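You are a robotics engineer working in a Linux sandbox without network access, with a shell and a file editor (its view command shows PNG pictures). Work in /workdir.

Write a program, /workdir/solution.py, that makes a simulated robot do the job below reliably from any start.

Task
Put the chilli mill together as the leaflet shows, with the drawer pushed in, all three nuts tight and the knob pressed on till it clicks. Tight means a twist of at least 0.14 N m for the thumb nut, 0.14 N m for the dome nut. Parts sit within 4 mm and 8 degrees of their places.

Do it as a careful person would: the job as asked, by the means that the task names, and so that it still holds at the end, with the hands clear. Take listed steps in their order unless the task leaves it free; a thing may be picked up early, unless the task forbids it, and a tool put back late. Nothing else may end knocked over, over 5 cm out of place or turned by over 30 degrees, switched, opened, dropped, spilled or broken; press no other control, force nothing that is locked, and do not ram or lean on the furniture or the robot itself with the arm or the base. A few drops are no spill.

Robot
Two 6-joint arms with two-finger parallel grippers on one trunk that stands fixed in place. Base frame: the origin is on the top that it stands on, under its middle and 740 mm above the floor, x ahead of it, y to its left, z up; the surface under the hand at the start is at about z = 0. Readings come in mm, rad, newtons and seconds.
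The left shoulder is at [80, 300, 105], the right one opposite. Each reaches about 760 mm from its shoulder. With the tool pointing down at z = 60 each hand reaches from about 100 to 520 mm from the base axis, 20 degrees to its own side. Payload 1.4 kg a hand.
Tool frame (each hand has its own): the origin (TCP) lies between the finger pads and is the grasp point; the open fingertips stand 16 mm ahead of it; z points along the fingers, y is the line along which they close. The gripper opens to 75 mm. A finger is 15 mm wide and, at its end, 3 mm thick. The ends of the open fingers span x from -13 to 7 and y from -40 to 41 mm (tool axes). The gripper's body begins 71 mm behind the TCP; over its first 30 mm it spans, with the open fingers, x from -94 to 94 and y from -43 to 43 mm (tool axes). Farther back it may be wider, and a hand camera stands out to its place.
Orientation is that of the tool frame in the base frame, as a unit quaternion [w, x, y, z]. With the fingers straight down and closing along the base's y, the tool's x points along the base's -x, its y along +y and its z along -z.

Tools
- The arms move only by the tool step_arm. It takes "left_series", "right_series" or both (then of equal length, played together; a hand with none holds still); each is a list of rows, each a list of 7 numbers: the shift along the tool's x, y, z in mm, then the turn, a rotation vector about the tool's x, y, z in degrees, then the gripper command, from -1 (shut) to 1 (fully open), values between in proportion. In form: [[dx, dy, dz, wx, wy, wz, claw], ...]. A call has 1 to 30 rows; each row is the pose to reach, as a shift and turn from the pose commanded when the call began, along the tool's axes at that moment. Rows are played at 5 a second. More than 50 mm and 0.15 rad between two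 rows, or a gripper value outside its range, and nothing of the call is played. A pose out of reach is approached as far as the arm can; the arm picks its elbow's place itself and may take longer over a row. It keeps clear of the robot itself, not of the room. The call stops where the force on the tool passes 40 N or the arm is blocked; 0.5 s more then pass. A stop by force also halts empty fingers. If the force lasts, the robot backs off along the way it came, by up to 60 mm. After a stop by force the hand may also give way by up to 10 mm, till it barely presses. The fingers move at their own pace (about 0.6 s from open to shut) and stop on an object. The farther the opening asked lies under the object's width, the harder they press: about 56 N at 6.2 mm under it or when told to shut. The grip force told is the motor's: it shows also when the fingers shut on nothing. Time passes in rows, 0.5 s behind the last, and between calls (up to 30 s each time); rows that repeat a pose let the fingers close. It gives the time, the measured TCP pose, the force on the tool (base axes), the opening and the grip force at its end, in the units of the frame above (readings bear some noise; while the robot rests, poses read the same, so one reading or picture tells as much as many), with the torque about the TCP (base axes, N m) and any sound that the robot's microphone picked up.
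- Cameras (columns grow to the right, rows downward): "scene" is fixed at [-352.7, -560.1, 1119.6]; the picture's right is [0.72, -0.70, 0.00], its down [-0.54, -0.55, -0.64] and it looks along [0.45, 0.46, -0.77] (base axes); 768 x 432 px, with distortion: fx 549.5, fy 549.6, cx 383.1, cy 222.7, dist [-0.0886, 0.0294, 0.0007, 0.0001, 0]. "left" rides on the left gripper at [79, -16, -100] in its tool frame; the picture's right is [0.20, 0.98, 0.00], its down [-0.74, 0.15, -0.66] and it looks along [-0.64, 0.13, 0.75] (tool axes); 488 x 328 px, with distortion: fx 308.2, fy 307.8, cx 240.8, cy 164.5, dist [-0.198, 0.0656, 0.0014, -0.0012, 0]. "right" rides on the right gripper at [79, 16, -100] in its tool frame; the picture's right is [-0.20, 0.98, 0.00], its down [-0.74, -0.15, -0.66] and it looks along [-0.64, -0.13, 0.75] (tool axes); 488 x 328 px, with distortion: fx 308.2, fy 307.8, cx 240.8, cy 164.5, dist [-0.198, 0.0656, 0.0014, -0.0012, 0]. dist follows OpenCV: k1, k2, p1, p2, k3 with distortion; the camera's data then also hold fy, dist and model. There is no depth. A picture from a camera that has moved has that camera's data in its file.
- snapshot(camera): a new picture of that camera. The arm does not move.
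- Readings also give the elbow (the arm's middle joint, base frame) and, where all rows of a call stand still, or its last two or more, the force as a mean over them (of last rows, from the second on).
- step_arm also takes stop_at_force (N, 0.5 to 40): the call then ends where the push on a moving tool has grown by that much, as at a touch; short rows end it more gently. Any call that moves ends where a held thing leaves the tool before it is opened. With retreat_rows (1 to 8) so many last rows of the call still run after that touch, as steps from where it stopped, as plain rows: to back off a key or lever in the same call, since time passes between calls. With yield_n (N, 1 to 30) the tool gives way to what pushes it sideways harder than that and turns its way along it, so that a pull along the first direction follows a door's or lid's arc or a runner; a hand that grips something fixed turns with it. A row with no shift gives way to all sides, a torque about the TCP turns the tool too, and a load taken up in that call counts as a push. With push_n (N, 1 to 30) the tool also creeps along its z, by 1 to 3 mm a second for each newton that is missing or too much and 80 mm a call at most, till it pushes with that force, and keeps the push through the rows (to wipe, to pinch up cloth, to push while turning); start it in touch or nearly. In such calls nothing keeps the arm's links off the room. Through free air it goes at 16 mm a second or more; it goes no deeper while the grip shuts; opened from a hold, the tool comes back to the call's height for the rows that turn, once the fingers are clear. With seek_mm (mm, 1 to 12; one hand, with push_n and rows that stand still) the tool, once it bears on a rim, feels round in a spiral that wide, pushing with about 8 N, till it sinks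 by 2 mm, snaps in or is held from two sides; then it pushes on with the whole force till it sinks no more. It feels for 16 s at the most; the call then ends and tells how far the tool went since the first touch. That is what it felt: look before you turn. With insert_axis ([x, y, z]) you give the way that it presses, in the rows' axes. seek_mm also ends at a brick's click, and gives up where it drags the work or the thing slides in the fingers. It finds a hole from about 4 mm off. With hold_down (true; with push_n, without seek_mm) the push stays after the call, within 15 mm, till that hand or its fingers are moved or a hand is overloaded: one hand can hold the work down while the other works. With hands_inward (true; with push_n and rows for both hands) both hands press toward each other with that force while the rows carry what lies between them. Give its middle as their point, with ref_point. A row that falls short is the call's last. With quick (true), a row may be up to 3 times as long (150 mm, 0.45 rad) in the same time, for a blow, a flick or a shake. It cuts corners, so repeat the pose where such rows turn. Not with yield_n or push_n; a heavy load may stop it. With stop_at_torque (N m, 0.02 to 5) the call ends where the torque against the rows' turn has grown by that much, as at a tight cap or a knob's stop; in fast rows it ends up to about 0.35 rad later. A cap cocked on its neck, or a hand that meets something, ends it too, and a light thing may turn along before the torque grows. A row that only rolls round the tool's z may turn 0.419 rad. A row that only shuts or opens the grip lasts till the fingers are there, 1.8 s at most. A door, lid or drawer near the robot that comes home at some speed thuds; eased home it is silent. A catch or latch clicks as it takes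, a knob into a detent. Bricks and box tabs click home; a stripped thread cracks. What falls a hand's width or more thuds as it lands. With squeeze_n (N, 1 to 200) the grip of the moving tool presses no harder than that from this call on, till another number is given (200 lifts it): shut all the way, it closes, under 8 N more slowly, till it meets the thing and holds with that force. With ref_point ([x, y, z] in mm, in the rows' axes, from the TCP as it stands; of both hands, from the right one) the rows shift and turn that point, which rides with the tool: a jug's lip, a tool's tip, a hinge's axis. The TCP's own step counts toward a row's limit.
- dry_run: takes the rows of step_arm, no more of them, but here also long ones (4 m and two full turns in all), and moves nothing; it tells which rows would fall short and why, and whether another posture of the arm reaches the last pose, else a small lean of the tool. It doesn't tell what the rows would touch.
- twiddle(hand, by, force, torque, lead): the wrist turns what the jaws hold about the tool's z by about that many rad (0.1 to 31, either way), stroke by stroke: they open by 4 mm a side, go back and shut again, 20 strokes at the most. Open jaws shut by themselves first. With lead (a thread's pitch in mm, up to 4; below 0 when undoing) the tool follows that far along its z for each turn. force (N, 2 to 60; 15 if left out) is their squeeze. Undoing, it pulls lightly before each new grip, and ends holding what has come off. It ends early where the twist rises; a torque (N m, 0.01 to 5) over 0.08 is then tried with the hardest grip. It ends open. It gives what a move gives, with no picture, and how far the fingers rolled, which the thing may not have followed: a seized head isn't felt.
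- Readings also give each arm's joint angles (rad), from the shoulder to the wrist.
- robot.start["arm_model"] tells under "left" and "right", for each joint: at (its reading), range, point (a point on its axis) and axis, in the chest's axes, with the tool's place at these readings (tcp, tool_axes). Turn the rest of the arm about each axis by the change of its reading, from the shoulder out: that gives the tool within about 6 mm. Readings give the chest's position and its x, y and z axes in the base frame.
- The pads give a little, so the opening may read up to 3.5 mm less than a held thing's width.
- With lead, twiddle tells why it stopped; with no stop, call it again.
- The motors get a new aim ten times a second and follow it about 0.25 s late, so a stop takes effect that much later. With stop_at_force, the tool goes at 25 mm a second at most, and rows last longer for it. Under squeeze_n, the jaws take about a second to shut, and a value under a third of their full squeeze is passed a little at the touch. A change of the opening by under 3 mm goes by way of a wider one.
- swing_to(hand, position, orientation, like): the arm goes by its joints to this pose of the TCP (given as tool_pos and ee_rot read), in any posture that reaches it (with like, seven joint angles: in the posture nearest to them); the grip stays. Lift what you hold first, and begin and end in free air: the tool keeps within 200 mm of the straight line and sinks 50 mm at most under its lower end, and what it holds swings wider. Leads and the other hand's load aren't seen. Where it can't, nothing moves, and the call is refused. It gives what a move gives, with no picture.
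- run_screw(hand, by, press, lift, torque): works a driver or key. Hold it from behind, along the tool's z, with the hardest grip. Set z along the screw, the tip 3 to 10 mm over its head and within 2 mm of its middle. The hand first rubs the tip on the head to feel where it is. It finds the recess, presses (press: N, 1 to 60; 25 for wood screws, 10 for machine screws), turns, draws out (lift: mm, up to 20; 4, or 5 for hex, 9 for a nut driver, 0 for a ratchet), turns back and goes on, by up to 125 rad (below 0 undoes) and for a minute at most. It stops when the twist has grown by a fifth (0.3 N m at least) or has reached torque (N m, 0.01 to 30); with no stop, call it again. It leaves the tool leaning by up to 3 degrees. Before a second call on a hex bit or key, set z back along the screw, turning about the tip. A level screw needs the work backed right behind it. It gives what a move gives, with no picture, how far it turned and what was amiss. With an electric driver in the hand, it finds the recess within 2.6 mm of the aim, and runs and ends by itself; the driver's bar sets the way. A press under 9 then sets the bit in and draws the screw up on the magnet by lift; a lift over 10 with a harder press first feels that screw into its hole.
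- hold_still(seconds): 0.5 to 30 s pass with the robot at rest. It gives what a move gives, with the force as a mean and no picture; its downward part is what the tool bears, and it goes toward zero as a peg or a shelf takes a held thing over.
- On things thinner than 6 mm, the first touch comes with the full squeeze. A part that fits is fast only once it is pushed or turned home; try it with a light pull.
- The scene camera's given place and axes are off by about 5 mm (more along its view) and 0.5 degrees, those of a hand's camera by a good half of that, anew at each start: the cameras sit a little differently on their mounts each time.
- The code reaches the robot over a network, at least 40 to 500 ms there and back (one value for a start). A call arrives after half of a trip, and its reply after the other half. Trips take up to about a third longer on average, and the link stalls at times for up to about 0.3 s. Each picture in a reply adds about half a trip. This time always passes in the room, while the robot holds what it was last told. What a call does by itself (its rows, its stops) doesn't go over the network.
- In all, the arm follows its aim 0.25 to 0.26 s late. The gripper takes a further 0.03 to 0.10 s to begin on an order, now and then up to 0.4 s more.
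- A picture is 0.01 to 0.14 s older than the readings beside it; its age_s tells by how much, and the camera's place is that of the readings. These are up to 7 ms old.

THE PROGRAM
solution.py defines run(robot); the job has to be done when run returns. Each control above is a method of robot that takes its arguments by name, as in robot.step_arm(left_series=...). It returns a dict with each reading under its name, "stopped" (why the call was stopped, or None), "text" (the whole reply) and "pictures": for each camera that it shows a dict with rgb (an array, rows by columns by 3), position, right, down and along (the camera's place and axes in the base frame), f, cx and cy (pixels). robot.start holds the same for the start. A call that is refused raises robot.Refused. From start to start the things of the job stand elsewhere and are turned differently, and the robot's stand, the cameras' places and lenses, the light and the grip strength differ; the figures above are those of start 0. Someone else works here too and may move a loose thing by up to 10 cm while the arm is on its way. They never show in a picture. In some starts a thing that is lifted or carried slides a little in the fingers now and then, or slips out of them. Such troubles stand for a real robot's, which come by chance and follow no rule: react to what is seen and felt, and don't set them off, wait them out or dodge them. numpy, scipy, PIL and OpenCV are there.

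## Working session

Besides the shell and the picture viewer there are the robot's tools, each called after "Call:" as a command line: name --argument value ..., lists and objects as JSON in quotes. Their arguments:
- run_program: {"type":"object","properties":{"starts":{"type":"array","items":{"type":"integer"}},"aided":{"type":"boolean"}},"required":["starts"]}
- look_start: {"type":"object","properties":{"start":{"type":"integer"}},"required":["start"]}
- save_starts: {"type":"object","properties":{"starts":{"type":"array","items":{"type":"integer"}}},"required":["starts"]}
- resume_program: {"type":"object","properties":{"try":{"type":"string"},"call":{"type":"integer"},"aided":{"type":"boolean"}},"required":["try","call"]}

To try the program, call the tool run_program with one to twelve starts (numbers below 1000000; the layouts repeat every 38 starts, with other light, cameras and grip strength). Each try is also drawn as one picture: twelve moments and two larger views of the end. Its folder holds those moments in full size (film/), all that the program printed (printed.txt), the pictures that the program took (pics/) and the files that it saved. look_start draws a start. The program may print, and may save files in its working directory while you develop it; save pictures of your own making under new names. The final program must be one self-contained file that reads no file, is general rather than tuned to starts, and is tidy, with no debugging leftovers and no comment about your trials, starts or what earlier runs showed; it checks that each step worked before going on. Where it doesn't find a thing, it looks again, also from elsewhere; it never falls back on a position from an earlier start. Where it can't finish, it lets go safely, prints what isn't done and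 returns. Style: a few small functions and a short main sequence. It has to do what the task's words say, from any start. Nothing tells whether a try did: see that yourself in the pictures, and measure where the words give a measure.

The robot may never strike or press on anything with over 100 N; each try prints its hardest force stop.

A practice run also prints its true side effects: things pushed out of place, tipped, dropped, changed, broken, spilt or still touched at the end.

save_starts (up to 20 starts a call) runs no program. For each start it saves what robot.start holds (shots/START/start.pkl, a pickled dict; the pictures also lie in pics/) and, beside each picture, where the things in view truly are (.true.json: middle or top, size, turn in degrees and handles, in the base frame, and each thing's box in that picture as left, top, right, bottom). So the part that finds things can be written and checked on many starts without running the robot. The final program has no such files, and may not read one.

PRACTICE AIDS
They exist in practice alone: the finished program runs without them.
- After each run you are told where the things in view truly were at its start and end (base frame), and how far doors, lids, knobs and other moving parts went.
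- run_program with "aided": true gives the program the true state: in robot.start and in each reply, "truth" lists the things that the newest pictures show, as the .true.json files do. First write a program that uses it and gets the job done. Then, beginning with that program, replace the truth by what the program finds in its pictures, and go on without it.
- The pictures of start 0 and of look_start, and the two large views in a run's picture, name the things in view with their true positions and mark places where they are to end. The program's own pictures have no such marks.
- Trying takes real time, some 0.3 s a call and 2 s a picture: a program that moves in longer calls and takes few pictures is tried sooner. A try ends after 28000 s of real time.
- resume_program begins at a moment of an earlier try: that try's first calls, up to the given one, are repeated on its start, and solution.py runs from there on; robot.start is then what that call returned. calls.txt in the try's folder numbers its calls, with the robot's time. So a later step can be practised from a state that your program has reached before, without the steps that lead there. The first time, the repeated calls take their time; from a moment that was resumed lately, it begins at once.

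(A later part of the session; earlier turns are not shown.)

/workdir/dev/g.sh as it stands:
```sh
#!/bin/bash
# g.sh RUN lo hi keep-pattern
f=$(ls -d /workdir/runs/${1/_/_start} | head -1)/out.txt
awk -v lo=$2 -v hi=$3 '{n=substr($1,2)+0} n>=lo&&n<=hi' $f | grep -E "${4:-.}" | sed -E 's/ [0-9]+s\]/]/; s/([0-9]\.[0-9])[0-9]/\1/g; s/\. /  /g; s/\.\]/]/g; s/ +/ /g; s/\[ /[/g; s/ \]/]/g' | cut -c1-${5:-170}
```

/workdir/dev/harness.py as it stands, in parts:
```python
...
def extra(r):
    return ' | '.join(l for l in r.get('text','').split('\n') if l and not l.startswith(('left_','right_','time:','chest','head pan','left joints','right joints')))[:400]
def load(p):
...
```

```bash
cd /workdir/dev; ./g.sh 024_131 0 2000 'STEP|TROUBLE|STOP|CONFIRMED|text' 260 | head -80
```

```text
[0] STEP survey
[93] STEP 0 drawer
[94] text: every row is in reach
[95] text: every row is in reach
[104] TROUBLE the dome nut is in the drawer's way
[104] STEP inspect
[104] STEP 0 drawer
[106] text: right hand would fall short: row 4, 5, 6, 7, 8 (row 4: joint 4 at its end (1 is at the shoulder); short by 77.0 mm and 3.17 rad; another posture of the arm reaches the last pose)
[107] text: every row is in reach
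[120] STOP step_arm stopped in row 10 (right hand): the held thing left the tool; the commanded pose is now the measured one
[120] text: heard: thud | stopped in row 10 (right hand): the held thing left the tool; the commanded pose is now the measured one
[120] TROUBLE the right arm was stopped on its way
[123] STEP inspect
[123] STEP 0 drawer
[125] text: every row is in reach
[126] text: every row is in reach
[129] STOP step_arm stopped in row 4 (left hand): the force on the tool passed its limit at 40 N (the readings are from after the stop); the commanded pose is now the measured one
[129] text: stops so far: 1, the hardest at 40 N | stopped in row 4 (left hand): the force on the tool passed its limit at 40 N (the readings are from after the stop); the commanded pose is now the measured one
[129] TROUBLE the left arm was stopped on its way
[129] STEP inspect
[129] STEP 0 drawer
[130] text: every row is in reach
[131] text: every row is in reach
[132] text: stops so far: 1, the hardest at 40 N
[133] text: stops so far: 1, the hardest at 40 N
[134] text: stops so far: 1, the hardest at 40 N
[136] text: stops so far: 1, the hardest at 40 N
[137] text: stops so far: 1, the hardest at 40 N
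[138] text: stops so far: 1, the hardest at 40 N
[140] text: stops so far: 1, the hardest at 40 N
[142] text: stops so far: 1, the hardest at 40 N
[143] text: stops so far: 1, the hardest at 40 N
[145] text: stops so far: 1, the hardest at 40 N
[147] text: stops so far: 1, the hardest at 40 N
[149] text: stops so far: 1, the hardest at 40 N
[150] text: stops so far: 1, the hardest at 40 N
[151] text: stops so far: 1, the hardest at 40 N
[153] text: every row is in reach
[154] text: every row is in reach
[155] text: every row is in reach
[156] text: every row is in reach
[157] text: stops so far: 1, the hardest at 40 N
[158] text: stops so far: 1, the hardest at 40 N
[160] text: stops so far: 1, the hardest at 40 N
[161] text: stops so far: 1, the hardest at 40 N
[163] text: stops so far: 1, the hardest at 40 N
[164] text: stops so far: 1, the hardest at 40 N
[166] text: stops so far: 1, the hardest at 40 N
[168] text: stops so far: 1, the hardest at 40 N
[170] text: stops so far: 1, the hardest at 40 N
[171] text: stops so far: 1, the hardest at 40 N
[173] text: stops so far: 1, the hardest at 40 N
[174] text: stops so far: 1, the hardest at 40 N
[176] text: stops so far: 1, the hardest at 40 N
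[177] text: stops so far: 1, the hardest at 40 N
[178] text: stops so far: 1, the hardest at 40 N
[179] text: stops so far: 1, the hardest at 40 N
[181] text: stops so far: 1, the hardest at 40 N
[182] text: stops so far: 1, the hardest at 40 N
[183] text: stops so far: 1, the hardest at 40 N
[184] text: stops so far: 1, the hardest at 40 N
[185] text: stops so far: 1, the hardest at 40 N
[186] text: stops so far: 1, the hardest at 40 N
[187] text: stops so far: 1, the hardest at 40 N
[188] STEP 1 spindle
[189] text: stops so far: 1, the hardest at 40 N
[190] text: every row is in reach
[191] text: every row is in reach
[192] text: every row is in reach
[193] text: every row is in reach
[194] text: stops so far: 1, the hardest at 40 N
[195] text: stops so far: 1, the hardest at 40 N
[197] text: stops so far: 1, the hardest at 40 N
[198] text: stops so far: 1, the hardest at 40 N
[200] text: stops so far: 1, the hardest at 40 N
[201] text: stops so far: 1, the hardest at 40 N
[202] text: stops so far: 1, the hardest at 40 N
[203] text: stops so far: 1, the hardest at 40 N
[205] text: stops so far: 1, the hardest at 40 N
[206] text: stops so far: 1, the hardest at 40 N
```

View /tmp/a.png

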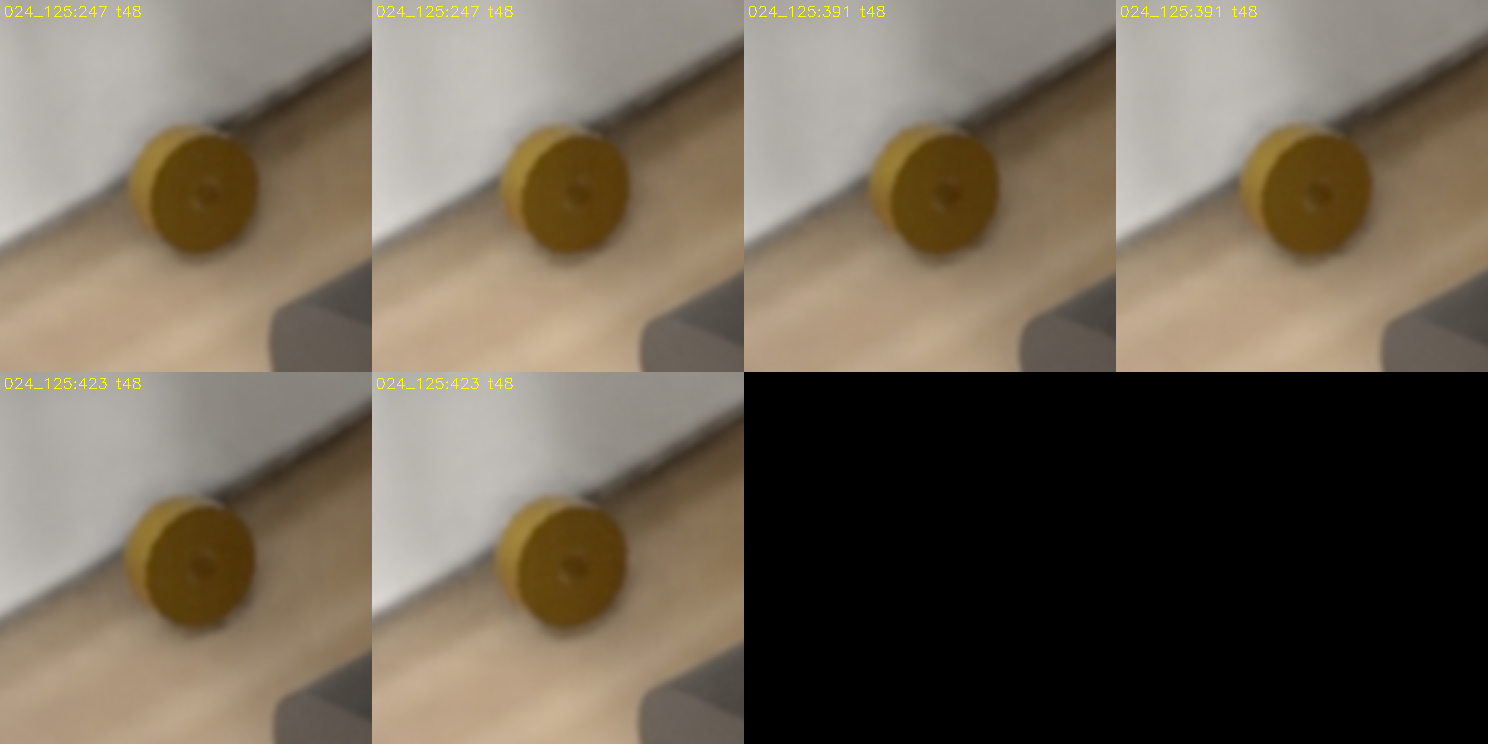

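```bash
cd /workdir/dev; sed -i "s/'left joints','right joints'))/'left joints','right joints','stops so far','every row is'))/" harness.py; sed -i 's/| grep -E "${4:-.}"/| grep -vE "text: (stops so far: [0-9]+, the hardest at [0-9]+ N|every row is in reach)$" | grep -E "${4:-.}"/' g.sh; ./g.sh 024_131 93 135 . 200 | grep -v "sight\|settle" | head -70;  ./g.sh 024_131 136 2000 'STEP|TROUBLE|STOP|CONFIRMED|text' 200 | head -80
```

```text
[93] identify [158 -241 9] True -> knob [166 -250 15] lean 79 0.5
[93] recognise 1 left; missing []
[93] SEARCHED ['spindle [408 52 71] lean 0', 'lid [255 118 23] lean 0', 'hopper [363 -258 43] lean 1', 'thumb nut [425 -17 16] lean 0', 'drawer [313 258 32] lean 0', 'burr ring [149 53 10] lean 0', 's
[93] DONE survey
[93] CHECKPOINT 0
[93] STEP 0 drawer
[93] plan ['dome nut'] -> right 5.1 tilt 8 az -30
[98] fit dome nut s49 l152 [-0.0 -0.6 -0.0 0 -0.0 -0.1] at [220 -90.3 9.9] lean 0.0 yaw 0.1
[98] close_look [220 -90 20]
[101] close_look [220 -90 20]
[104] CHECKPOINT v104
[104] LIKELIEST dome nut [220 -90 20] lean 0 -> dome nut [220 -90 21] lean 5 0.4 | TRUE ([207.0, -87.0, 20.0], 0)
[104] approach ['dome nut'] -> False
[104] TROUBLE the dome nut is in the drawer's way
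[104] STEP inspect
[104] DONE inspect
[104] CHECKPOINT 0_104
[104] STEP 0 drawer
[104] plan ['dome nut'] -> right 5.2 tilt 0 az -110
[106] text: right hand would fall short: row 4, 5, 6, 7, 8 (row 4: joint 4 at its end (1 is at the shoulder); short by 77.0 mm and 3.17 rad; another posture of the arm reaches the last pose)
[111] fit dome nut s41 l154 [0.8 -1.3 0.3 1.0 -1.1 0.6] at [219.9 -91.6 11.2] lean 3.2 yaw 1.7
[111] fit dome nut s42 l155 [0.8 -1.5 0.6 1.1 -1 1.0] at [219.9 -91.7 11.5] lean 3.3 yaw 2.2
[111] approach ['dome nut'] -> True
[116] fit dome nut s69 l203 [0.0 0.3 -0.7 1.1 -1.0 0.0] at [220.1 -91.1 10.5] lean 2.1 yaw 1.8
[119] fit dome nut s67 l123 [0.3 -0.2 -0.0 0.0 0.3 0.4] at [219.0 -92.7 39.1] lean 3.3 yaw 1.3
[119] load dome nut [-109.5 0.4 29.1 -0.9 3.1 1.1] spindle[395 55 71] y-90 t0 nut[473 -192 18] y-64 t0 nut[412 -14 18] y27 t0 nut[206 -88 48] y62 t0
[120] STOP step_arm stopped in row 10 (right hand): the held thing left the tool; the commanded pose is now the measured one
[120] text: heard: thud | stopped in row 10 (right hand): the held thing left the tool; the commanded pose is now the measured one
[120] TROUBLE the right arm was stopped on its way
[123] let go [279.8 -83.3 256.9]
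[123] STEP inspect
[123] DONE inspect
[123] CHECKPOINT 0_123
[123] STEP 0 drawer
[123] plan ['drawer'] -> left 5.1 tilt 15 az 60
[129] STOP step_arm stopped in row 4 (left hand): the force on the tool passed its limit at 40 N (the readings are from after the stop); the commanded pose is now the measured one
[129] text: stops so far: 1, the hardest at 40 N | stopped in row 4 (left hand): the force on the tool passed its limit at 40 N (the readings are from after the stop); the commanded pose is now the me
[129] TROUBLE the left arm was stopped on its way
[129] STEP inspect
[129] DONE inspect
[129] CHECKPOINT 0_129
[129] STEP 0 drawer
[129] plan ['drawer'] -> left 5.6 tilt 22 az 30
[135] fit drawer s67 l1534 [-0.5 -0.3 -0.1 1.5 -0.2 -0.1] at [315.0 253.3 10.2] lean 1.6 yaw 118.2
[135] approach ['drawer'] -> True
[188] STEP 1 spindle
[222] CONFIRMED spindle spindle[315 -90 137] y-94 t0
[222] STEP 2 burr ring
[292] CONFIRMED burr ring spindle[315 -90 137] y-94 t0 ring[315 -90 91] y-179 t0
[292] STEP 3 hopper
[349] CONFIRMED hopper spindle[315 -90 137] y-94 t0 ring[315 -90 91] y-179 t0 hopper[315 -90 119] y90 t0
[349] STEP 4 thumb nut
[374] CONFIRMED thumb nut spindle[315 -90 137] y-94 t0 ring[315 -90 91] y-179 t0 hopper[315 -90 119] y90 t0 nut[315 -24 109] y-21 t0
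[437] STOP step_arm stopped in row 23 (left hand): the torque grew by the amount asked; the commanded pose is now the measured one
[437] text: stops so far: 1, the hardest at 40 N | stopped in row 23 (left hand): the torque grew by the amount asked; the commanded pose is now the measured one
[446] STOP step_arm stopped in row 3 (left hand): the torque grew by the amount asked; the commanded pose is now the measured one
[446] text: stops so far: 1, the hardest at 40 N | stopped in row 3 (left hand): the torque grew by the amount asked; the commanded pose is now the measured one
[450] STEP 5 thumb nut
[502] CONFIRMED thumb nut spindle[315 -90 137] y-94 t0 ring[315 -90 91] y-179 t0 hopper[315 -90 119] y89 t0 nut[315 -24 102] y-163 t0 nut[315 -156 109] y8 t0
[569] STOP step_arm stopped in row 3 (right hand): the torque grew by the amount asked; the commanded pose is now the measured one
[569] text: stops so far: 1, the hardest at 40 N | stopped in row 3 (right hand): the torque grew by the amount asked; the commanded pose is now the measured one
[578] STOP step_arm stopped in row 3 (right hand): the torque grew by the amount asked; the commanded pose is now the measured one
[578] text: stops so far: 1, the hardest at 40 N | stopped in row 3 (right hand): the torque grew by the amount asked; the commanded pose is now the measured one
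[582] STEP 6 lid
[615] CONFIRMED lid spindle[315 -90 137] y-94 t0 ring[315 -90 91] y-179 t0 hopper[315 -90 119] y89 t0 lid[315 -90 153] y-118 t0 nut[315 -24 102] y-162 t0 nut[315 -156 102] y-137 t0
[615] STEP 7 spacer ring
[655] CONFIRMED spacer ring spindle[315 -90 137] y-94 t0 ring[315 -90 91] y-179 t0 hopper[315 -90 119] y89 t0 lid[315 -90 153] y-118 t0 ring[315 -90 169] y-165 t0 nut[315 -24 102] y-162 t0 nut[315 -15
[655] STEP 8 crank
[712] CONFIRMED crank spindle[315 -90 137] y-93 t0 ring[315 -90 91] y-179 t0 hopper[315 -90 119] y89 t0 lid[314 -91 153] y-121 t0 ring[314 -91 169] y-168 t0 crank[313 -129 185] y-92 t5 nut[315 -24 102
[712] STEP 9 dome nut
[732] STOP step_arm stopped in row 5 (left hand): the force on the tool passed its limit at 40 N (the readings are from after the stop); the commanded pose is now the measured one
[732] text: stops so far: 2, the hardest at 40 N | stopped in row 5 (left hand): the force on the tool passed its limit at 40 N (the readings are from after the stop); the commanded pose is now the me
[767] TROUBLE the fingers do not close on the dome nut
[767] STEP inspect
[767] STEP 9 dome nut
[804] STOP step_arm stopped in row 5 (left hand): the force on the tool passed its limit at 40 N (the readings are from after the stop); the commanded pose is now the measured one
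[804] text: stops so far: 3, the hardest at 40 N | stopped in row 5 (left hand): the force on the tool passed its limit at 40 N (the readings are from after the stop); the commanded pose is now the me
[820] text: right hand out of reach, approached as far as the arm can: row 25 (row 25: the arm would meet the other arm; short by 8.0 mm and 0.05 rad) | stops so far: 3, the hardest at 40 N
[822] text: right hand out of reach, approached as far as the arm can: row 1 (row 1: the arm would meet the other arm; short by 12.0 mm and 0.0 rad) | stops so far: 3, the hardest at 40 N
[824] text: right hand out of reach, approached as far as the arm can: row 1 (row 1: the arm would meet the other arm; short by 10.0 mm and 0.02 rad) | stops so far: 3, the hardest at 40 N
[826] text: right hand out of reach, approached as far as the arm can: row 1 (row 1: the arm would meet the other arm; short by 11.0 mm and 0.02 rad) | stops so far: 3, the hardest at 40 N
[828] text: right hand out of reach, approached as far as the arm can: row 1 (row 1: the arm would meet the other arm; short by 11.0 mm and 0.02 rad) | stops so far: 3, the hardest at 40 N
[830] text: right hand out of reach, approached as far as the arm can: row 1 (row 1: the arm would meet the other arm; short by 12.0 mm and 0.0 rad) | stops so far: 3, the hardest at 40 N
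[832] text: right hand out of reach, approached as far as the arm can: row 1 (row 1: the arm would meet the other arm; short by 12.0 mm and 0.0 rad) | stops so far: 3, the hardest at 40 N
[834] text: right hand out of reach, approached as far as the arm can: row 1 (row 1: the arm would meet the other arm; short by 12.0 mm and 0.0 rad) | stops so far: 3, the hardest at 40 N
[895] TROUBLE the dome nut is not found
[895] STEP inspect
[895] STEP 9 dome nut
[919] STOP step_arm stopped in row 5 (left hand): the force on the tool passed its limit at 44 N (the readings are from after the stop); the commanded pose is now the measured one
[919] text: stops so far: 4, the hardest at 44 N | stopped in row 5 (left hand): the force on the tool passed its limit at 44 N (the readings are from after the stop); the commanded pose is now the me
[961] STOP step_arm stopped in row 6 (left hand): the force on the tool passed its limit at 46 N (the readings are from after the stop); the commanded pose is now the measured one
[961] text: stops so far: 5, the hardest at 46 N | stopped in row 6 (left hand): the force on the tool passed its limit at 46 N (the readings are from after the stop); the commanded pose is now the me
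[1022] TROUBLE the dome nut is not found
```

```bash
cd /workdir/dev; cat cl.py; python cl.py 024_131:126:130 024_131:730:733 024_131:803:804; ./g.sh 024_150 0 2000 'TROUBLE|force on the tool' 200 | grep -v text
```

```text
"""cl.py run lo hi : raw calls"""
import sys; sys.path.insert(0,'/workdir/dev')
from replay import *
import pickle
def calls(r):
    L=[]
    with open(r+'/log.pkl','rb') as f:
        while True:
            try: e=pickle.load(f)
            except Exception: break
            if L: e[2].pop('pictures',None)
            L.append(e)
    return L
def pose(rep,s): return frame(Rotation.from_quat(np.roll(rep[s+'_ee_rot'],-1)).as_matrix(),rep[s+'_tool_pos'])
if __name__=='__main__':
  np.set_printoptions(precision=1)
  for spec in sys.argv[1:]:
    r,lo,hi=spec.split(':'); L=calls(rundir(r)); b=Bench(Fake(L[0][2])); cmd={s:pose(L[0][2],s) for s in ('left','right')}; print(r)
    for n,(name,k,rep,_) in enumerate(L[:int(hi)+1]):
        if name=='snapshot' or n==0: continue
        s=k.get('hand') or ('left' if 'left_series' in k else 'right'); a=b.arms[s=='right']
        if name=='swing_to': cmd[s]=frame(Rotation.from_quat(np.roll(k['orientation'],-1)).as_matrix(),k['position'])
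        elif name=='step_arm': cmd[s]=cmd[s]@twist(k[s+'_series'][-1][:6])
        if n>=int(lo) and s+'_ee_rot' in rep:
            P=pose(rep,s); q=a.inverse(P); print(n,s[0],len(k.get(s+'_series',[])),'at',P[:3,3],'off',(P-cmd[s])[:3,3],((q-a.inverse(cmd[s]))*1000).round(0).astype(int),'F',np.array(rep[s+'_contact_force']),'w',rep[s+'_width'],'slack %.2f'%a.slack(q).min(),(rep['stopped'] or '')[:40])
        if rep.get('stopped'): cmd[s]=pose(rep,s)
024_131
127 l 0 at [157.1 438.1 248.8] off [-0.6 -1.8 -1.9] [-1 -3  8  3  1 -5] F [ 0.  -0.7 -0.5] w 74.8 slack 0.05 
128 l 2 at [156.9 438.4 248.9] off [-0.8 -1.6 -1.5] [ 2 -1  5  5  2 -2] F [ 0.2 -1.3 -1. ] w 74.8 slack 0.05 
129 l 24 at [190.5 470.3 247.6] off [-104.   207.6  151.2] [1053  -79 -541  419 -243 -941] F [0.4 1.1 0.8] w 74.8 slack 0.10 stopped in row 4 (left hand): the force 
024_131
731 r 9 at [ 157.9 -437.9  251.9] off [ 3.8 -4.5  4.6] [ 11   2 -13 -19  14  21] F [1.2 0.5 1.9] w 75.3 slack 0.05 
732 l 30 at [210.8 468.6 276.2] off [-170.7  352.5   -5.2] [ 1700  -400   236    31   414 -1870] F [-0.3 -2.9  1.7] w 74.7 slack 0.01 stopped in row 5 (left hand): the force 
733 l 0 at [210.9 468.3 276.4] off [ 0.1 -0.3  0.2] [ 0  1 -2  2  2 -2] F [-0.9 -2.1  1.4] w 74.7 slack 0.01 
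024_131
803 r 5 at [ 153.9 -434.2  252.7] off [-0.2 -0.8  5.4] [ 10  -7 -16  -1  17  14] F [2.  1.2 0.8] w 75.3 slack 0.03 
804 l 17 at [198.9 469.1 250.7] off [-108.1  196.2   33.2] [ 545 -147 -177  -69 -469 1174] F [ 2.4 -1.3  0.2] w 74.9 slack 0.10 stopped in row 5 (left hand): the force 
[27] STOP step_arm stopped in row 5 (left hand): the force on the tool passed its limit at 46 N (the readings are from after the stop); the commanded pose is now the measured one
[29] STOP step_arm stopped in row 4 (left hand): the force on the tool passed its limit at 40 N (the readings are from after the stop); the commanded pose is now the measured one
[57] STOP step_arm stopped in row 6 (left hand): the force on the tool passed its limit at 46 N (the readings are from after the stop); the commanded pose is now the measured one
[57] TROUBLE the left arm was stopped on its way
```

```bash
cd /workdir/runs; ls 024_start131/pics | head -8; ls 024_start131/film | head -20; python - <<'E'
import cv2,glob,numpy as np
ims=[cv2.imread(sorted(glob.glob('/workdir/runs/024_start%d/pics/*scene.png'%s))[0]) for s in (131,150,128,114)]
cv2.imwrite('/tmp/a.png',np.vstack([np.hstack(ims[:2]),np.hstack(ims[2:])]))
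E
```

```text
000_left.json
000_left.png
000_right.json
000_right.png
000_scene.json
000_scene.png
008_scene.json
008_scene.png
00_0s.png
01_86s.png
02_144s.png
03_290s.png
04_481s.png
05_662s.png
06_1009s.png
07_1316s.png
08_1625s.png
09_2017s.png
10_2362s.png
11_2762s.png
```

View /tmp/a.png

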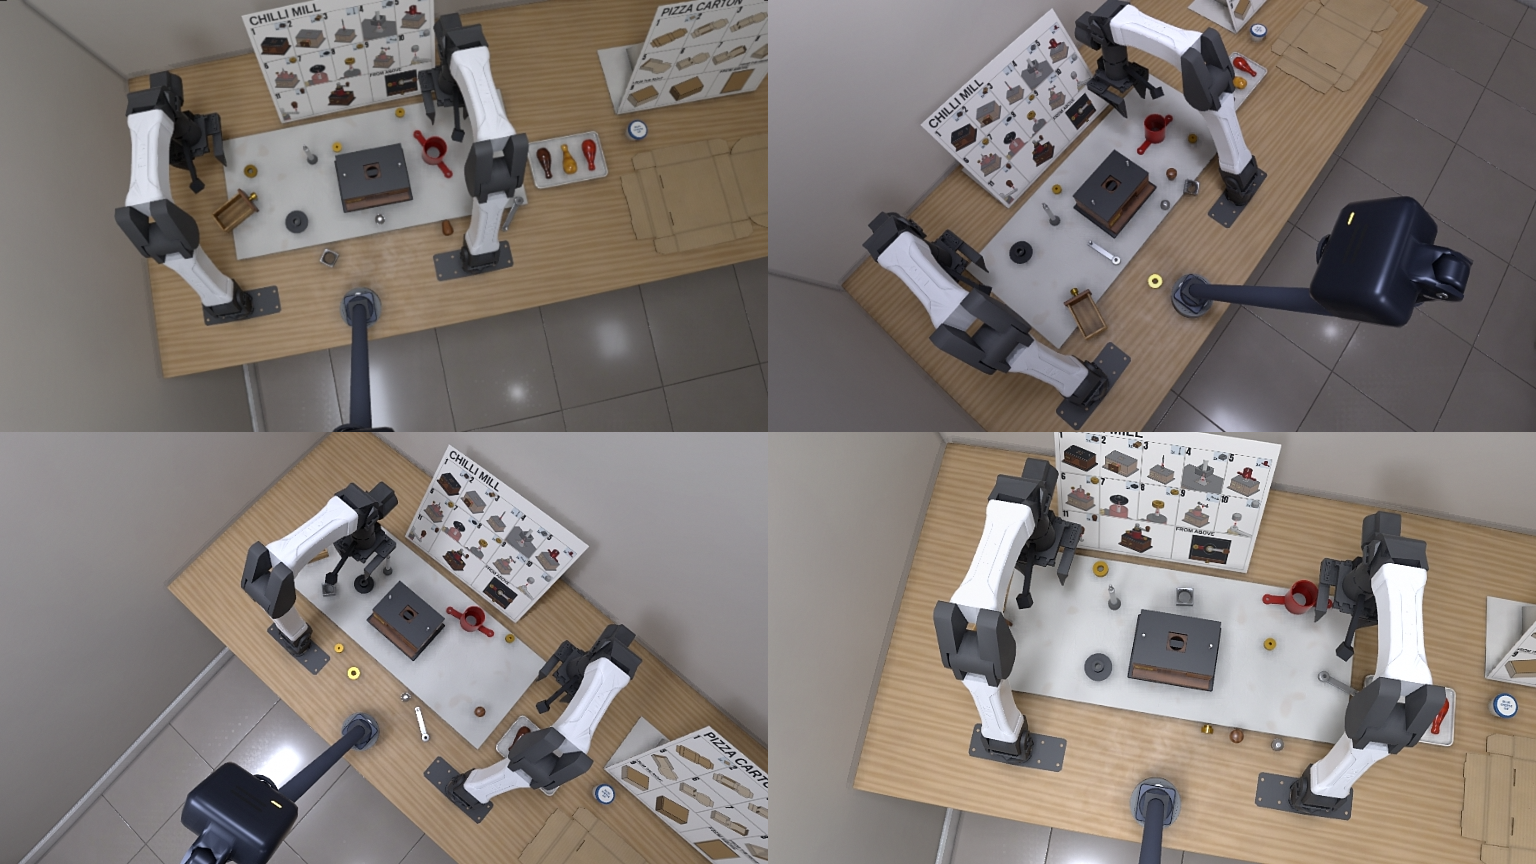

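```bash
cd /workdir/dev; cat > /tmp/w.py <<'E'
import json,numpy as np,cv2
def bp(s,uv,z=0):
    c=json.load(open('/workdir/runs/024_start%d/pics/000_scene.json'%s))
    K=np.array([[c['f'],0,c['cx']],[0,c.get('fy',c['f']),c['cy']],[0,0,1]]); p=cv2.undistortPoints(np.float64([[uv]]),K,np.array(c['dist']))[0,0]
    d=p[0]*np.array(c['right'])+p[1]*np.array(c['down'])+np.array(c['along']); o=np.array(c['position']); return (o+d*(z-o[2])/d[2]).round()
for s,pts in {131:[(128,76),(162,377),(767,259),(200,62)],150:[(843-768,286),(984-768,431),(1430-768,4)],128:[(168,589-432),(337,433-432),(565,863-432)],114:[(944-768,443-432),(854-768,785-432),(1280-768,863-432)]}.items():
    print(s,[bp(s,p).tolist() for p in pts])
E
python /tmp/w.py; python - <<'E'
import glob,json,collections
ys=collections.defaultdict(list)
for f in glob.glob('/workdir/shots/*/pics/*scene.true.json'):
    T=json.load(open(f)); T=T if isinstance(T,list) else T.get('things',T)
    for t in T:
        if t['name']=='mill case': ys[tuple(t['centre'][:2])].append(int(f.split('/')[3]))
for k in sorted(ys): print(k,sorted(ys[k]))
E
```

```text
131 [[758.0, 530.0, 0.0], [-72.0, 531.0, 0.0], [-85.0, -1102.0, 0.0], [755.0, 320.0, 0.0]]
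150 [[720.0, 522.0, 0.0], [191.0, 532.0, 0.0], [-95.0, -1323.0, 0.0]]
128 [[-90.0, 731.0, 0.0], [664.0, 728.0, 0.0], [106.0, -650.0, 0.0]]
114 [[731.0, 638.0, 0.0], [-79.0, 632.0, 0.0], [-84.0, -262.0, 0.0]]
(260.0, 10.0) [1]
(310.0, -90.0) [12, 16, 17, 18, 26, 33, 36]
(310.0, -40.0) [5, 30]
(310.0, 10.0) [0, 2, 3, 7, 8, 9, 11, 15, 19, 22, 25, 29, 31, 32]
(310.0, 60.0) [6, 20, 24]
(310.0, 110.0) [4, 10, 13, 14, 21, 23, 34, 35]
(310.0, 210.0) [37]
(310.0, 410.0) [27]
(310.0, 510.0) [28]
```

```bash
cd /workdir/dev; ./g.sh 024_148 0 2000 'STEP|TROUBLE|STOP|text' 200 | grep -v "torque grew" | head -70
```

```text
[0] STEP survey
[25] STEP 0 drawer
[47] text: left hand would fall short: row 4, 5, 6, 7, 8 (row 4: joint 4 at its end (1 is at the shoulder); short by 19.0 mm and 2.53 rad; another posture of the arm reaches the last pose)
[87] STEP 1 spindle
[139] STEP 2 burr ring
[168] TROUBLE the burr ring is not on its seat
[168] STEP inspect
[170] STEP 2 burr ring
[222] STEP 3 hopper
[271] STEP 4 thumb nut
[380] STEP 5 thumb nut
[395] text: left hand out of reach, approached as far as the arm can: row 5 (row 5: the arm would meet the other arm; short by 35.0 mm and 0.0 rad)
[395] TROUBLE a place is out of reach for the left arm
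[397] text: left hand out of reach, approached as far as the arm can: row 2 (row 2: the arm would meet the other arm; short by 20.0 mm and 0.02 rad)
[399] text: left hand out of reach, approached as far as the arm can: row 1 (row 1: the arm would meet the other arm; short by 35.0 mm and 0.0 rad)
[401] text: left hand out of reach, approached as far as the arm can: row 2 (row 2: the arm would meet the other arm; short by 38.0 mm and 0.07 rad)
[402] text: left hand out of reach, approached as far as the arm can: row 1 (row 1: the arm would meet the other arm; short by 14.0 mm and 0.02 rad)
[403] text: left hand out of reach, approached as far as the arm can: row 1 (row 1: the arm would meet the other arm; short by 27.0 mm and 0.0 rad)
[404] text: left hand out of reach, approached as far as the arm can: row 1 (row 1: the arm would meet the other arm; short by 27.0 mm and 0.0 rad)
[405] text: left hand out of reach, approached as far as the arm can: row 1 (row 1: the arm would meet the other arm; short by 26.0 mm and 0.0 rad)
[406] text: left hand out of reach, approached as far as the arm can: row 1 (row 1: the arm would meet the other arm; short by 27.0 mm and 0.0 rad)
[407] text: left hand out of reach, approached as far as the arm can: row 1 (row 1: the arm would meet the other arm; short by 28.0 mm and 0.0 rad)
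[408] text: left hand out of reach, approached as far as the arm can: row 1 (row 1: the arm would meet the other arm; short by 27.0 mm and 0.0 rad)
[409] text: left hand out of reach, approached as far as the arm can: row 1 (row 1: the arm would meet the other arm; short by 26.0 mm and 0.0 rad)
[410] text: left hand out of reach, approached as far as the arm can: row 1 (row 1: the arm would meet the other arm; short by 12.0 mm and 0.0 rad) | heard: thud
[411] text: left hand out of reach, approached as far as the arm can: row 1 (row 1: the arm would meet the other arm; short by 12.0 mm and 0.0 rad)
[412] text: left hand out of reach, approached as far as the arm can: row 1 (row 1: the arm would meet the other arm; short by 25.0 mm and 0.0 rad)
[413] text: left hand out of reach, approached as far as the arm can: row 1 (row 1: the arm would meet the other arm; short by 36.0 mm and 0.0 rad)
[413] TROUBLE in recover a place is out of reach for the left arm
[413] STEP inspect
[413] STEP 5 thumb nut
[518] TROUBLE the right arm does not get to its place
[518] STEP inspect
[521] STEP 5 thumb nut
[558] STEP 6 lid
[599] STEP 7 spacer ring
[634] STEP 8 crank
[671] STEP 9 dome nut
[868] STEP 10 knob
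[909] text: heard: thud
[910] TROUBLE the knob does not click
[910] STEP inspect
[910] STEP 10 knob
[955] text: right hand would fall short: row 4, 5, 6, 7, 8 (row 4: joint 4 at its end (1 is at the shoulder); short by 179.0 mm and 4.33 rad; another posture of the arm reaches the last pose)
[1020] text: heard: thud
[1025] TROUBLE the knob is not on its seat
[1025] STEP inspect
[1025] STEP 10 knob
[1164] TROUBLE the knob is not on its seat
[1164] STEP inspect
[1164] STEP 10 knob
[1252] TROUBLE the knob is not on its seat
```

```bash
cd /workdir/dev; ./g.sh 024_148 868 1030 . 230 | grep -v "sight\|identify\|recognise" | sed -E 's/(spindle|hopper|lid|ring|nut)\[[^]]*\] y-?[0-9]+ t[0-9]+ ?//g' | head -150
```

```text
[868] fit crank s44 l394 [-0.7 0.1 2.0 -3.3 0.5 -1.2] at [322.1 112.3 175.2] lean 1.5 yaw -12.1
[868] fit crank s44 l394 [-0.7 0.0 2.0 -3.4 0.5 -1.2] at [322.0 112.2 175.3] lean 1.5 yaw -12.1
[868] DONE 9 dome nut
[868] CHECKPOINT 10
[868] STEP 10 knob
[868] plan ['knob'] -> left 0.2 tilt 30 az -72
[876] fit knob s63 l252 [0.5 0.4 -0.9 0.0 0.0 0.9] at [133.7 -20.5 -0.9] lean 0.1 yaw -1.9
[876] approach ['knob'] -> True
[879] settle 3 miss [-0.1 1.0 -1.0] slack 0.8 
[880] fit knob s65 l319 [0.6 0.9 0.2 0.0 0.2 -0.1] at [134.3 -19.6 -0.2] lean 0.2 yaw -2.0
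[883] fit knob s59 l294 [0.2 -0.1 -0.4 0.1 -0.5 -0.9] at [132.9 -20.2 30.5] lean 0.3 yaw -1.1
[883] load knob [-189.9 -132.0 20.6 -0.2 0.1 -1.4] knob[125 -22 49] y-143 t1
[885] fit knob s62 l296 [0.0 0.1 0.0 -0.1 0.7 -0.4] at [308.0 37.1 231.6] lean 0.2 yaw -10.4
[885] load knob [-14.5 -75.7 221.7 0.1 -0.1 -10.8] knob[299 33 250] y-153 t1
[891] settle 6 miss [-1.2 0.4 -1.0] slack 0.3 STICK
[892] fit knob s58 l295 [0.1 0.0 -0.2 -0.1 0.1 -0.2] at [303.7 36.7 206] lean 0.5 yaw -11.9
[892] load knob [-18.8 -76.1 196.0 0.3 0.3 -12.3] knob[295 33 223] y-154 t1
[894] settle 2 miss [-0.3 -0.0 -0.5] slack 0.3 
[895] fit knob s56 l298 [-0.0 0.0 0.1 -0.0 0.1 -0.1] at [304.7 35.8 206.4] lean 0.1 yaw -12.3
[895] load knob [-17.7 -77.0 196.5 0 0.1 -12.6] knob[296 31 223] y-155 t0
[898] fit knob s58 l298 [-0.0 0.0 0.0 0.0 0.0 0.0] at [305.8 35.1 197.5] lean 1.8 yaw -12.0
[898] load knob [-16.7 -77.8 187.6 -1.2 -1.3 -12.3] knob[297 32 216] y-154 t2
[899] press 6 [0.3, 0.5, 1.5]
[900] fit knob s60 l298 [-0.0 0.0 0.0 0.1 0.0 0.1] at [305.3 33.7 197.9] lean 1.8 yaw -12.2
[900] load knob [-17.1 -79.1 188.0 -1.3 -1.2 -12.6] knob[297 31 216] y-154 t2
[901] press 12 [0.6, 1.3, 1.6]
[902] fit knob s60 l298 [0.0 -0 -0.1 0.0 -0.0 0.0] at [304.8 33.7 197.7] lean 1.8 yaw -12.0
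[902] load knob [-17.7 -79.1 187.8 -1.4 -1 -12.4] knob[297 31 215] y-154 t2
[903] press 18 [-0.1, 0.6, -0.7]
[904] fit knob s59 l298 [-0.0 0.0 0.1 0.0 0.0 -0.0] at [305.2 33.4 197.5] lean 1.6 yaw -11.7
[904] load knob [-17.3 -79.4 187.6 -1.4 -0.8 -12.0] knob[297 31 216] y-154 t2
[905] press 24 [-0.5, 1.4, 0.7]
[906] fit knob s58 l298 [-0.0 -0 -0.0 -0.1 -0.2 -0.1] at [304.7 33.0 197.5] lean 1.8 yaw -10.9
[906] load knob [-17.8 -79.9 187.6 -1.6 -0.5 -11.2] knob[297 31 216] y-153 t2
[907] press 30 [0.1, -1.0, -1.1]
[908] fit knob s28 l304 [-3.6 0.0 -5.3 0.2 0.0 0.6] at [303.1 45.3 192.7] lean 2.2 yaw -8.5
[908] fit knob s27 l304 [-2.8 -0.0 -6.5 0.1 0.8 0.5] at [302.5 46.7 193.4] lean 2.7 yaw -8.4
[908] fit knob s27 l306 [-8.2 -0.0 -14.7 0.2 0.7 0.4] at [302.7 46.1 193.2] lean 2.7 yaw -8.3
[908] fit knob s14 l262 [-4.2 0.2 -5.5 0.0 -9.5 -0.0] at [305.5 38.3 173.7] lean 8.5 yaw -7.7
[908] fit knob s2 l218 [7.6 0.0 0.9 0.0 9.8 0.1] at [296.9 59.7 152.6] lean 11.3 yaw -8.1
[908] fit knob s27 l251 [-3.8 -0.0 -6.2 -0.1 3.8 -0.2] at [299.9 53.6 195.7] lean 25.2 yaw -7.7
[908] fit knob s27 l255 [-9.2 -0.1 -14.6 0.2 3.0 0.3] at [300.1 53.3 195.6] lean 24.4 yaw -8.3
[908] fit knob s4 l258 [-9.1 -0.0 -8.9 0.0 -0.2 0.0] at [301.4 49.0 180.0] lean 21.1 yaw -8.0
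[908] fit knob s10 l237 [-8.0 -0.1 -2.5 0.4 -7.2 0.5] at [303.9 41.1 163.3] lean 14.1 yaw -8.6
[908] fit knob s25 l318 [-3.8 -0.1 -6.7 -0.5 -5.8 -0.8] at [306.3 36.9 196] lean 24.6 yaw -6.7
[908] fit knob s27 l266 [-15.7 -0.1 -4.6 0.1 -9.0 0.2] at [310.9 23.5 190.5] lean 27.9 yaw -8.0
[908] fit knob s15 l240 [-8.7 0 -6.5 0.6 0.8 1.0] at [306.4 35.1 177.2] lean 18.0 yaw -9.0
[908] fit knob s8 l295 [-3.1 0.0 -5.1 0.4 2.0 0.7] at [304.3 40.1 163.2] lean 16.8 yaw -8.6
[908] fit knob s19 l338 [-4.1 -0.3 -3.0 -0.8 -0.6 -1.6] at [297.7 57.5 197.6] lean 45.7 yaw -6.2
[908] fit knob s23 l312 [-10.5 -0.3 -1.8 1.5 0.2 2.9] at [301.0 52.5 189.8] lean 46.5 yaw -11.3
[908] fit knob s11 l302 [-12.2 -0.1 -9.4 0.5 -3.0 0.9] at [300.4 52.4 186.4] lean 43.2 yaw -9.1
[908] fit knob s8 l229 [-3.2 0.0 -2.1 0.5 -1.8 1.2] at [298.6 56.9 166] lean 44.4 yaw -9.3
[908] fit knob s42 l348 [-1.4 -0.7 1.0 -1.8 0.1 -3.1] at [309.1 29.9 191.9] lean 43.5 yaw -4.0
[908] fit knob s41 l344 [-6.4 -0.6 -7.4 -1.6 0.0 -3.3] at [309.2 29.5 191.8] lean 43.7 yaw -3.9
[908] fit knob s6 l328 [-8.7 -0.0 -7.0 0.5 -3.5 0.9] at [310.1 25.2 183.6] lean 47.4 yaw -8.7
[908] fit knob s7 l306 [-5.5 -0.0 -2.0 -0.4 -0.6 -0.9] at [309.5 27.1 166.8] lean 44.4 yaw -6.6
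[908] load knob [-19.3 -67.5 182.8 0.5 2.1 -8.8] knob[299 33 216] y-152 t90
[909] text: heard: thud
[910] let go [293 83.1 235.0]
[910] TROUBLE the knob does not click
[910] STEP inspect
[910] DONE inspect
[910] CHECKPOINT 10_910
[910] STEP 10 knob
[910] plan ['knob'] -> left 0.2 tilt 30 az -42
[917] fit knob s12 l247 [2.3 -15.0 3.2 -0.3 -0.4 0.1] at [305.6 30.2 196.0] lean 1.7 yaw -8.3
[917] fit knob s22 l225 [18.1 -21.1 4.9 -1.5 1.0 1] at [320.9 23.7 197.7] lean 3.2 yaw -7.5
[917] NOT TRACKED knob
[917] approach ['knob'] -> False
[917] close_look [304 45 99]
[946] close_look [216 44 19]
[948] SEARCHED ['knob [231 45 23] lean 80'] missing []
[948] close_look [231 45 23]
[950] close_look [231 45 23]
[953] CHECKPOINT v953
[953] LIKELIEST knob [231 45 23] lean 80 -> knob [230 44 23] lean 80 0.4 | TRUE ([223.0, 42.0, 23.0], 80)
[953] plan ['knob'] -> right 0.7 tilt 45 az 8
[955] text: right hand would fall short: row 4, 5, 6, 7, 8 (row 4: joint 4 at its end (1 is at the shoulder); short by 179.0 mm and 4.33 rad; another posture of the arm reaches the last pose)
[962] fit knob s60 l247 [-0.1 0.0 -0.1 -0.2 0.2 0.4] at [247.3 44.7 20.2] lean 80.2 yaw 178.9
[962] approach ['knob'] -> True
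[965] settle 3 miss [-0.3 -1.3 0.1] slack 0.4 
[966] fit knob s65 l308 [-0.1 0.0 0.3 0.2 -0.5 0.1] at [247.2 44.8 20.8] lean 80.7 yaw 178.8
[969] fit knob s63 l289 [0.0 -0.0 -0.4 0.6 -1.0 0.4] at [247.1 43.6 46.9] lean 79.6 yaw 180.0
[969] load knob [-75.3 -68.8 37.0 -115.0 -1.5 138.0] knob[223 41 50] y-82 t80
[972] fit knob s63 l290 [0.2 0.0 -0.5 0.4 -1.4 0.7] at [307.6 38.0 225.3] lean 1.3 yaw -3.1
[972] load knob [-14.9 -74.8 215.4 0.3 -1.2 -3.5] knob[299 35 248] y127 t0
[978] settle 6 miss [-0.5 -1.5 -0.3] slack 0.3 STICK
[979] fit knob s68 l288 [0.3 0.1 -0.5 0.4 -0.6 0.8] at [304.4 37.4 209.5] lean 0.8 yaw -2.3
[979] load knob [-18.0 -75.5 199.6 0.2 -0.7 -2.7] knob[298 32 229] y128 t1
[985] settle 6 miss [0.2 -0.1 -1.0] slack 0.3 
[986] fit knob s60 l289 [0.0 0.0 -0.0 -0.4 0.0 -0.1] at [306.1 36.8 205.1] lean 0.2 yaw -1.5
[986] load knob [-16.3 -76.0 195.2 -0.1 0.1 -1.8] knob[300 31 224] y128 t2
[989] fit knob s59 l288 [0.0 0 -0.1 0.3 -0.2 0.4] at [308.6 37.6 197.5] lean 2.1 yaw -2.6
[989] load knob [-13.9 -75.3 187.6 1.5 -1.4 -2.9] knob[302 31 217] y128 t1
[990] press 6 [0.3, -0.7, 2.2]
[991] fit knob s58 l289 [-0.0 -0.0 0.0 -0.4 -0.0 -0.2] at [308.6 37.4 197.5] lean 2.1 yaw -2.0
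[991] load knob [-13.8 -75.4 187.6 1.4 -1.5 -2.3] knob[302 30 216] y128 t1
[992] press 12 [-0.6, -1.4, -1.9]
[993] fit knob s60 l288 [-0.0 0.0 0.0 0.5 0.0 0.5] at [309.5 36.6 198.1] lean 1.7 yaw -2.1
[993] load knob [-13 -76.2 188.2 0.8 -1.5 -2.4] knob[302 30 217] y128 t0
[994] press 18 [-0.5, 0.2, 0.3]
[995] fit knob s63 l288 [-0.0 -0.0 0.1 0.3 -0.1 0.3] at [309 35.3 198.1] lean 1.8 yaw -1.9
[995] load knob [-13.5 -77.6 188.2 0.0 -1.8 -2.3] knob[302 29 216] y128 t0
[996] press 24 [-0.4, 0.8, -0.2]
[997] fit knob s20 l300 [-1.5 -0.2 -2.0 -0.0 0.3 -0.3] at [301.7 29.2 183.5] lean 3.5 yaw -1.2
[997] fit knob s20 l271 [-5.7 -0.0 1.2 0.0 6.6 0.2] at [304.6 30.2 184.1] lean 8.6 yaw -2.0
[997] fit knob s21 l271 [-13.2 -0.0 -5.2 0.0 6.9 0.0] at [304.7 30.2 184.0] lean 9.0 yaw -1.9
[997] fit knob s13 l288 [5.5 0.1 7.5 -0.0 1.1 0.1] at [302.3 28.0 151.7] lean 3.8 yaw -1.6
[997] fit knob s14 l276 [-1.6 -0.0 1.1 -0.1 1.7 -0.2] at [302.8 27.8 151.2] lean 4.3 yaw -1.3
[997] fit knob s29 l311 [0.6 -0.1 -0.7 -1.1 6.2 -1.5] at [291.5 26.9 184.2] lean 28.1 yaw -0.6
[997] fit knob s30 l350 [-8.1 -0.3 -5.7 -0.1 10.0 -0.2] at [292.0 27.1 184.6] lean 31.8 yaw -2.3
[997] fit knob s21 l287 [7.7 0 3.3 0.6 -4.3 0.9] at [294.3 26.5 154.7] lean 17.4 yaw -3.2
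[997] fit knob s15 l251 [-0.7 -0.0 0.4 0.5 0.6 0.8] at [295.2 26.6 153.2] lean 22.3 yaw -3.2
[997] fit knob s29 l293 [-0.4 -0.0 -0.3 0.3 -3.9 0.3] at [311.1 31.4 182.8] lean 22.5 yaw -1.1
[997] fit knob s33 l290 [-6.8 -0.2 -7.9 0.8 -4.1 0.7] at [311.9 31.3 182.7] lean 22.7 yaw -1.8
[997] fit knob s23 l264 [-11.0 -0.0 -2.7 0.2 7.6 0.2] at [310.8 30.7 170.6] lean 11.1 yaw -1.5
[997] fit knob s6 l305 [2.9 -0.2 -1.0 -0.4 -1.3 -0.7] at [308.4 28.8 150.9] lean 19.9 yaw 0.2
[997] fit knob s33 l349 [-0.6 -0.4 1.5 -0.7 -2.3 -1] at [289.1 26.3 187.2] lean 44.4 yaw -1.9
[997] fit knob s34 l345 [-6.9 -0.4 -6.0 -0.8 -2.4 -1.2] at [289.4 26.2 187.2] lean 44.3 yaw -1.7
[997] fit knob s15 l350 [7.4 -0.1 4.9 0.6 -0.7 0.6] at [285.3 24.8 160.0] lean 45.8 yaw -4.1
[997] fit knob s25 l316 [1.1 0.1 1.5 0.4 -0.6 0.7] at [287.8 25.5 156.6] lean 46.0 yaw -3.9
[997] fit knob s61 l308 [-1.2 -0.0 -0.4 -0.0 -4.5 -0.0] at [319.8 33.8 188.7] lean 48.0 yaw 0.4
[997] load knob [-2.7 -79.1 178.8 8.0 -47.3 -0.0] knob[300 27 201] y122 t49
[998] press 30 [-0.5, -0.1, -0.7]
[999] fit knob s60 l313 [0.0 -0.1 -0.0 0.7 0.0 0.0] at [312.2 27.8 175.5] lean 45.4 yaw 1.0
[999] load knob [-10.3 -85.0 165.6 4.5 -45.2 0.5] knob[295 22 187] y124 t46
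[1005] settle 6 miss [0.7 -0.7 1.0] slack 0.3 
[1006] fit knob s58 l291 [0.1 -0.0 -0.1 0.1 0.2 0.0] at [324.7 32.9 181.5] lean 45.2 yaw 0.5
[1006] load knob [2.1 -80.0 171.6 4.3 -44.9 0.1] knob[307 28 194] y124 t46
[1008] settle 2 miss [0.0 -0.4 0.7] slack 0.3 
[1009] fit knob s60 l314 [-0.1 -0.0 0.0 0.0 -0.2 -0] at [324.8 33.2 181.9] lean 45.5 yaw 0.3
[1009] load knob [2.2 -79.8 172.0 4.4 -45.3 -0.0] knob[307 28 194] y124 t46
[1011] settle 2 miss [0.7 0.0 -0.5] slack 0.3 
[1012] fit knob s60 l317 [-0.0 0.0 0.0 -0.0 -0 -0] at [324.2 34.6 179.9] lean 45.4 yaw 0.2
[1012] load knob [1.7 -78.3 170.0 4.4 -45.1 -0.1] knob[306 30 192] y124 t46
[1018] settle 6 miss [0.5 0.4 1.2] slack 0.3 
[1019] fit knob s59 l316 [-0.0 0 0.0 -0.1 0.0 -0.0] at [322.7 36.2 181.0] lean 45.3 yaw 0.4
[1019] load knob [0.1 -76.7 171.1 4.8 -45.1 0.0] knob[304 31 193] y124 t46
[1020] text: heard: thud
[1021] let go [265.7 35.2 222.4]
[1022] fit knob s21 l225 [0.1 -1.1 0.3 0.5 0.4 0.1] at [322.5 33.9 180.9] lean 0.7 yaw 0.9
[1022] fit knob s31 l197 [-1.4 -8.5 0.5 0.8 0.1 0.9] at [321.0 26.6 181.1] lean 0.8 yaw 1.7
[1022] NOT TRACKED knob
[1022] close_look [323 35 198]
[1025] fit knob s12 l230 [-0.4 -1.6 1.8 1.4 -0.8 0.1] at [322.3 33.7 182.4] lean 1.7 yaw 0.9
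[1025] fit knob s21 l221 [-5.3 7.9 -3.9 0.7 -1.5 -1.1] at [317.7 43.1 176.6] lean 1.7 yaw -0.4
[1025] NOT TRACKED knob
[1025] TROUBLE the knob is not on its seat
[1025] STEP inspect
[1025] DONE inspect
```

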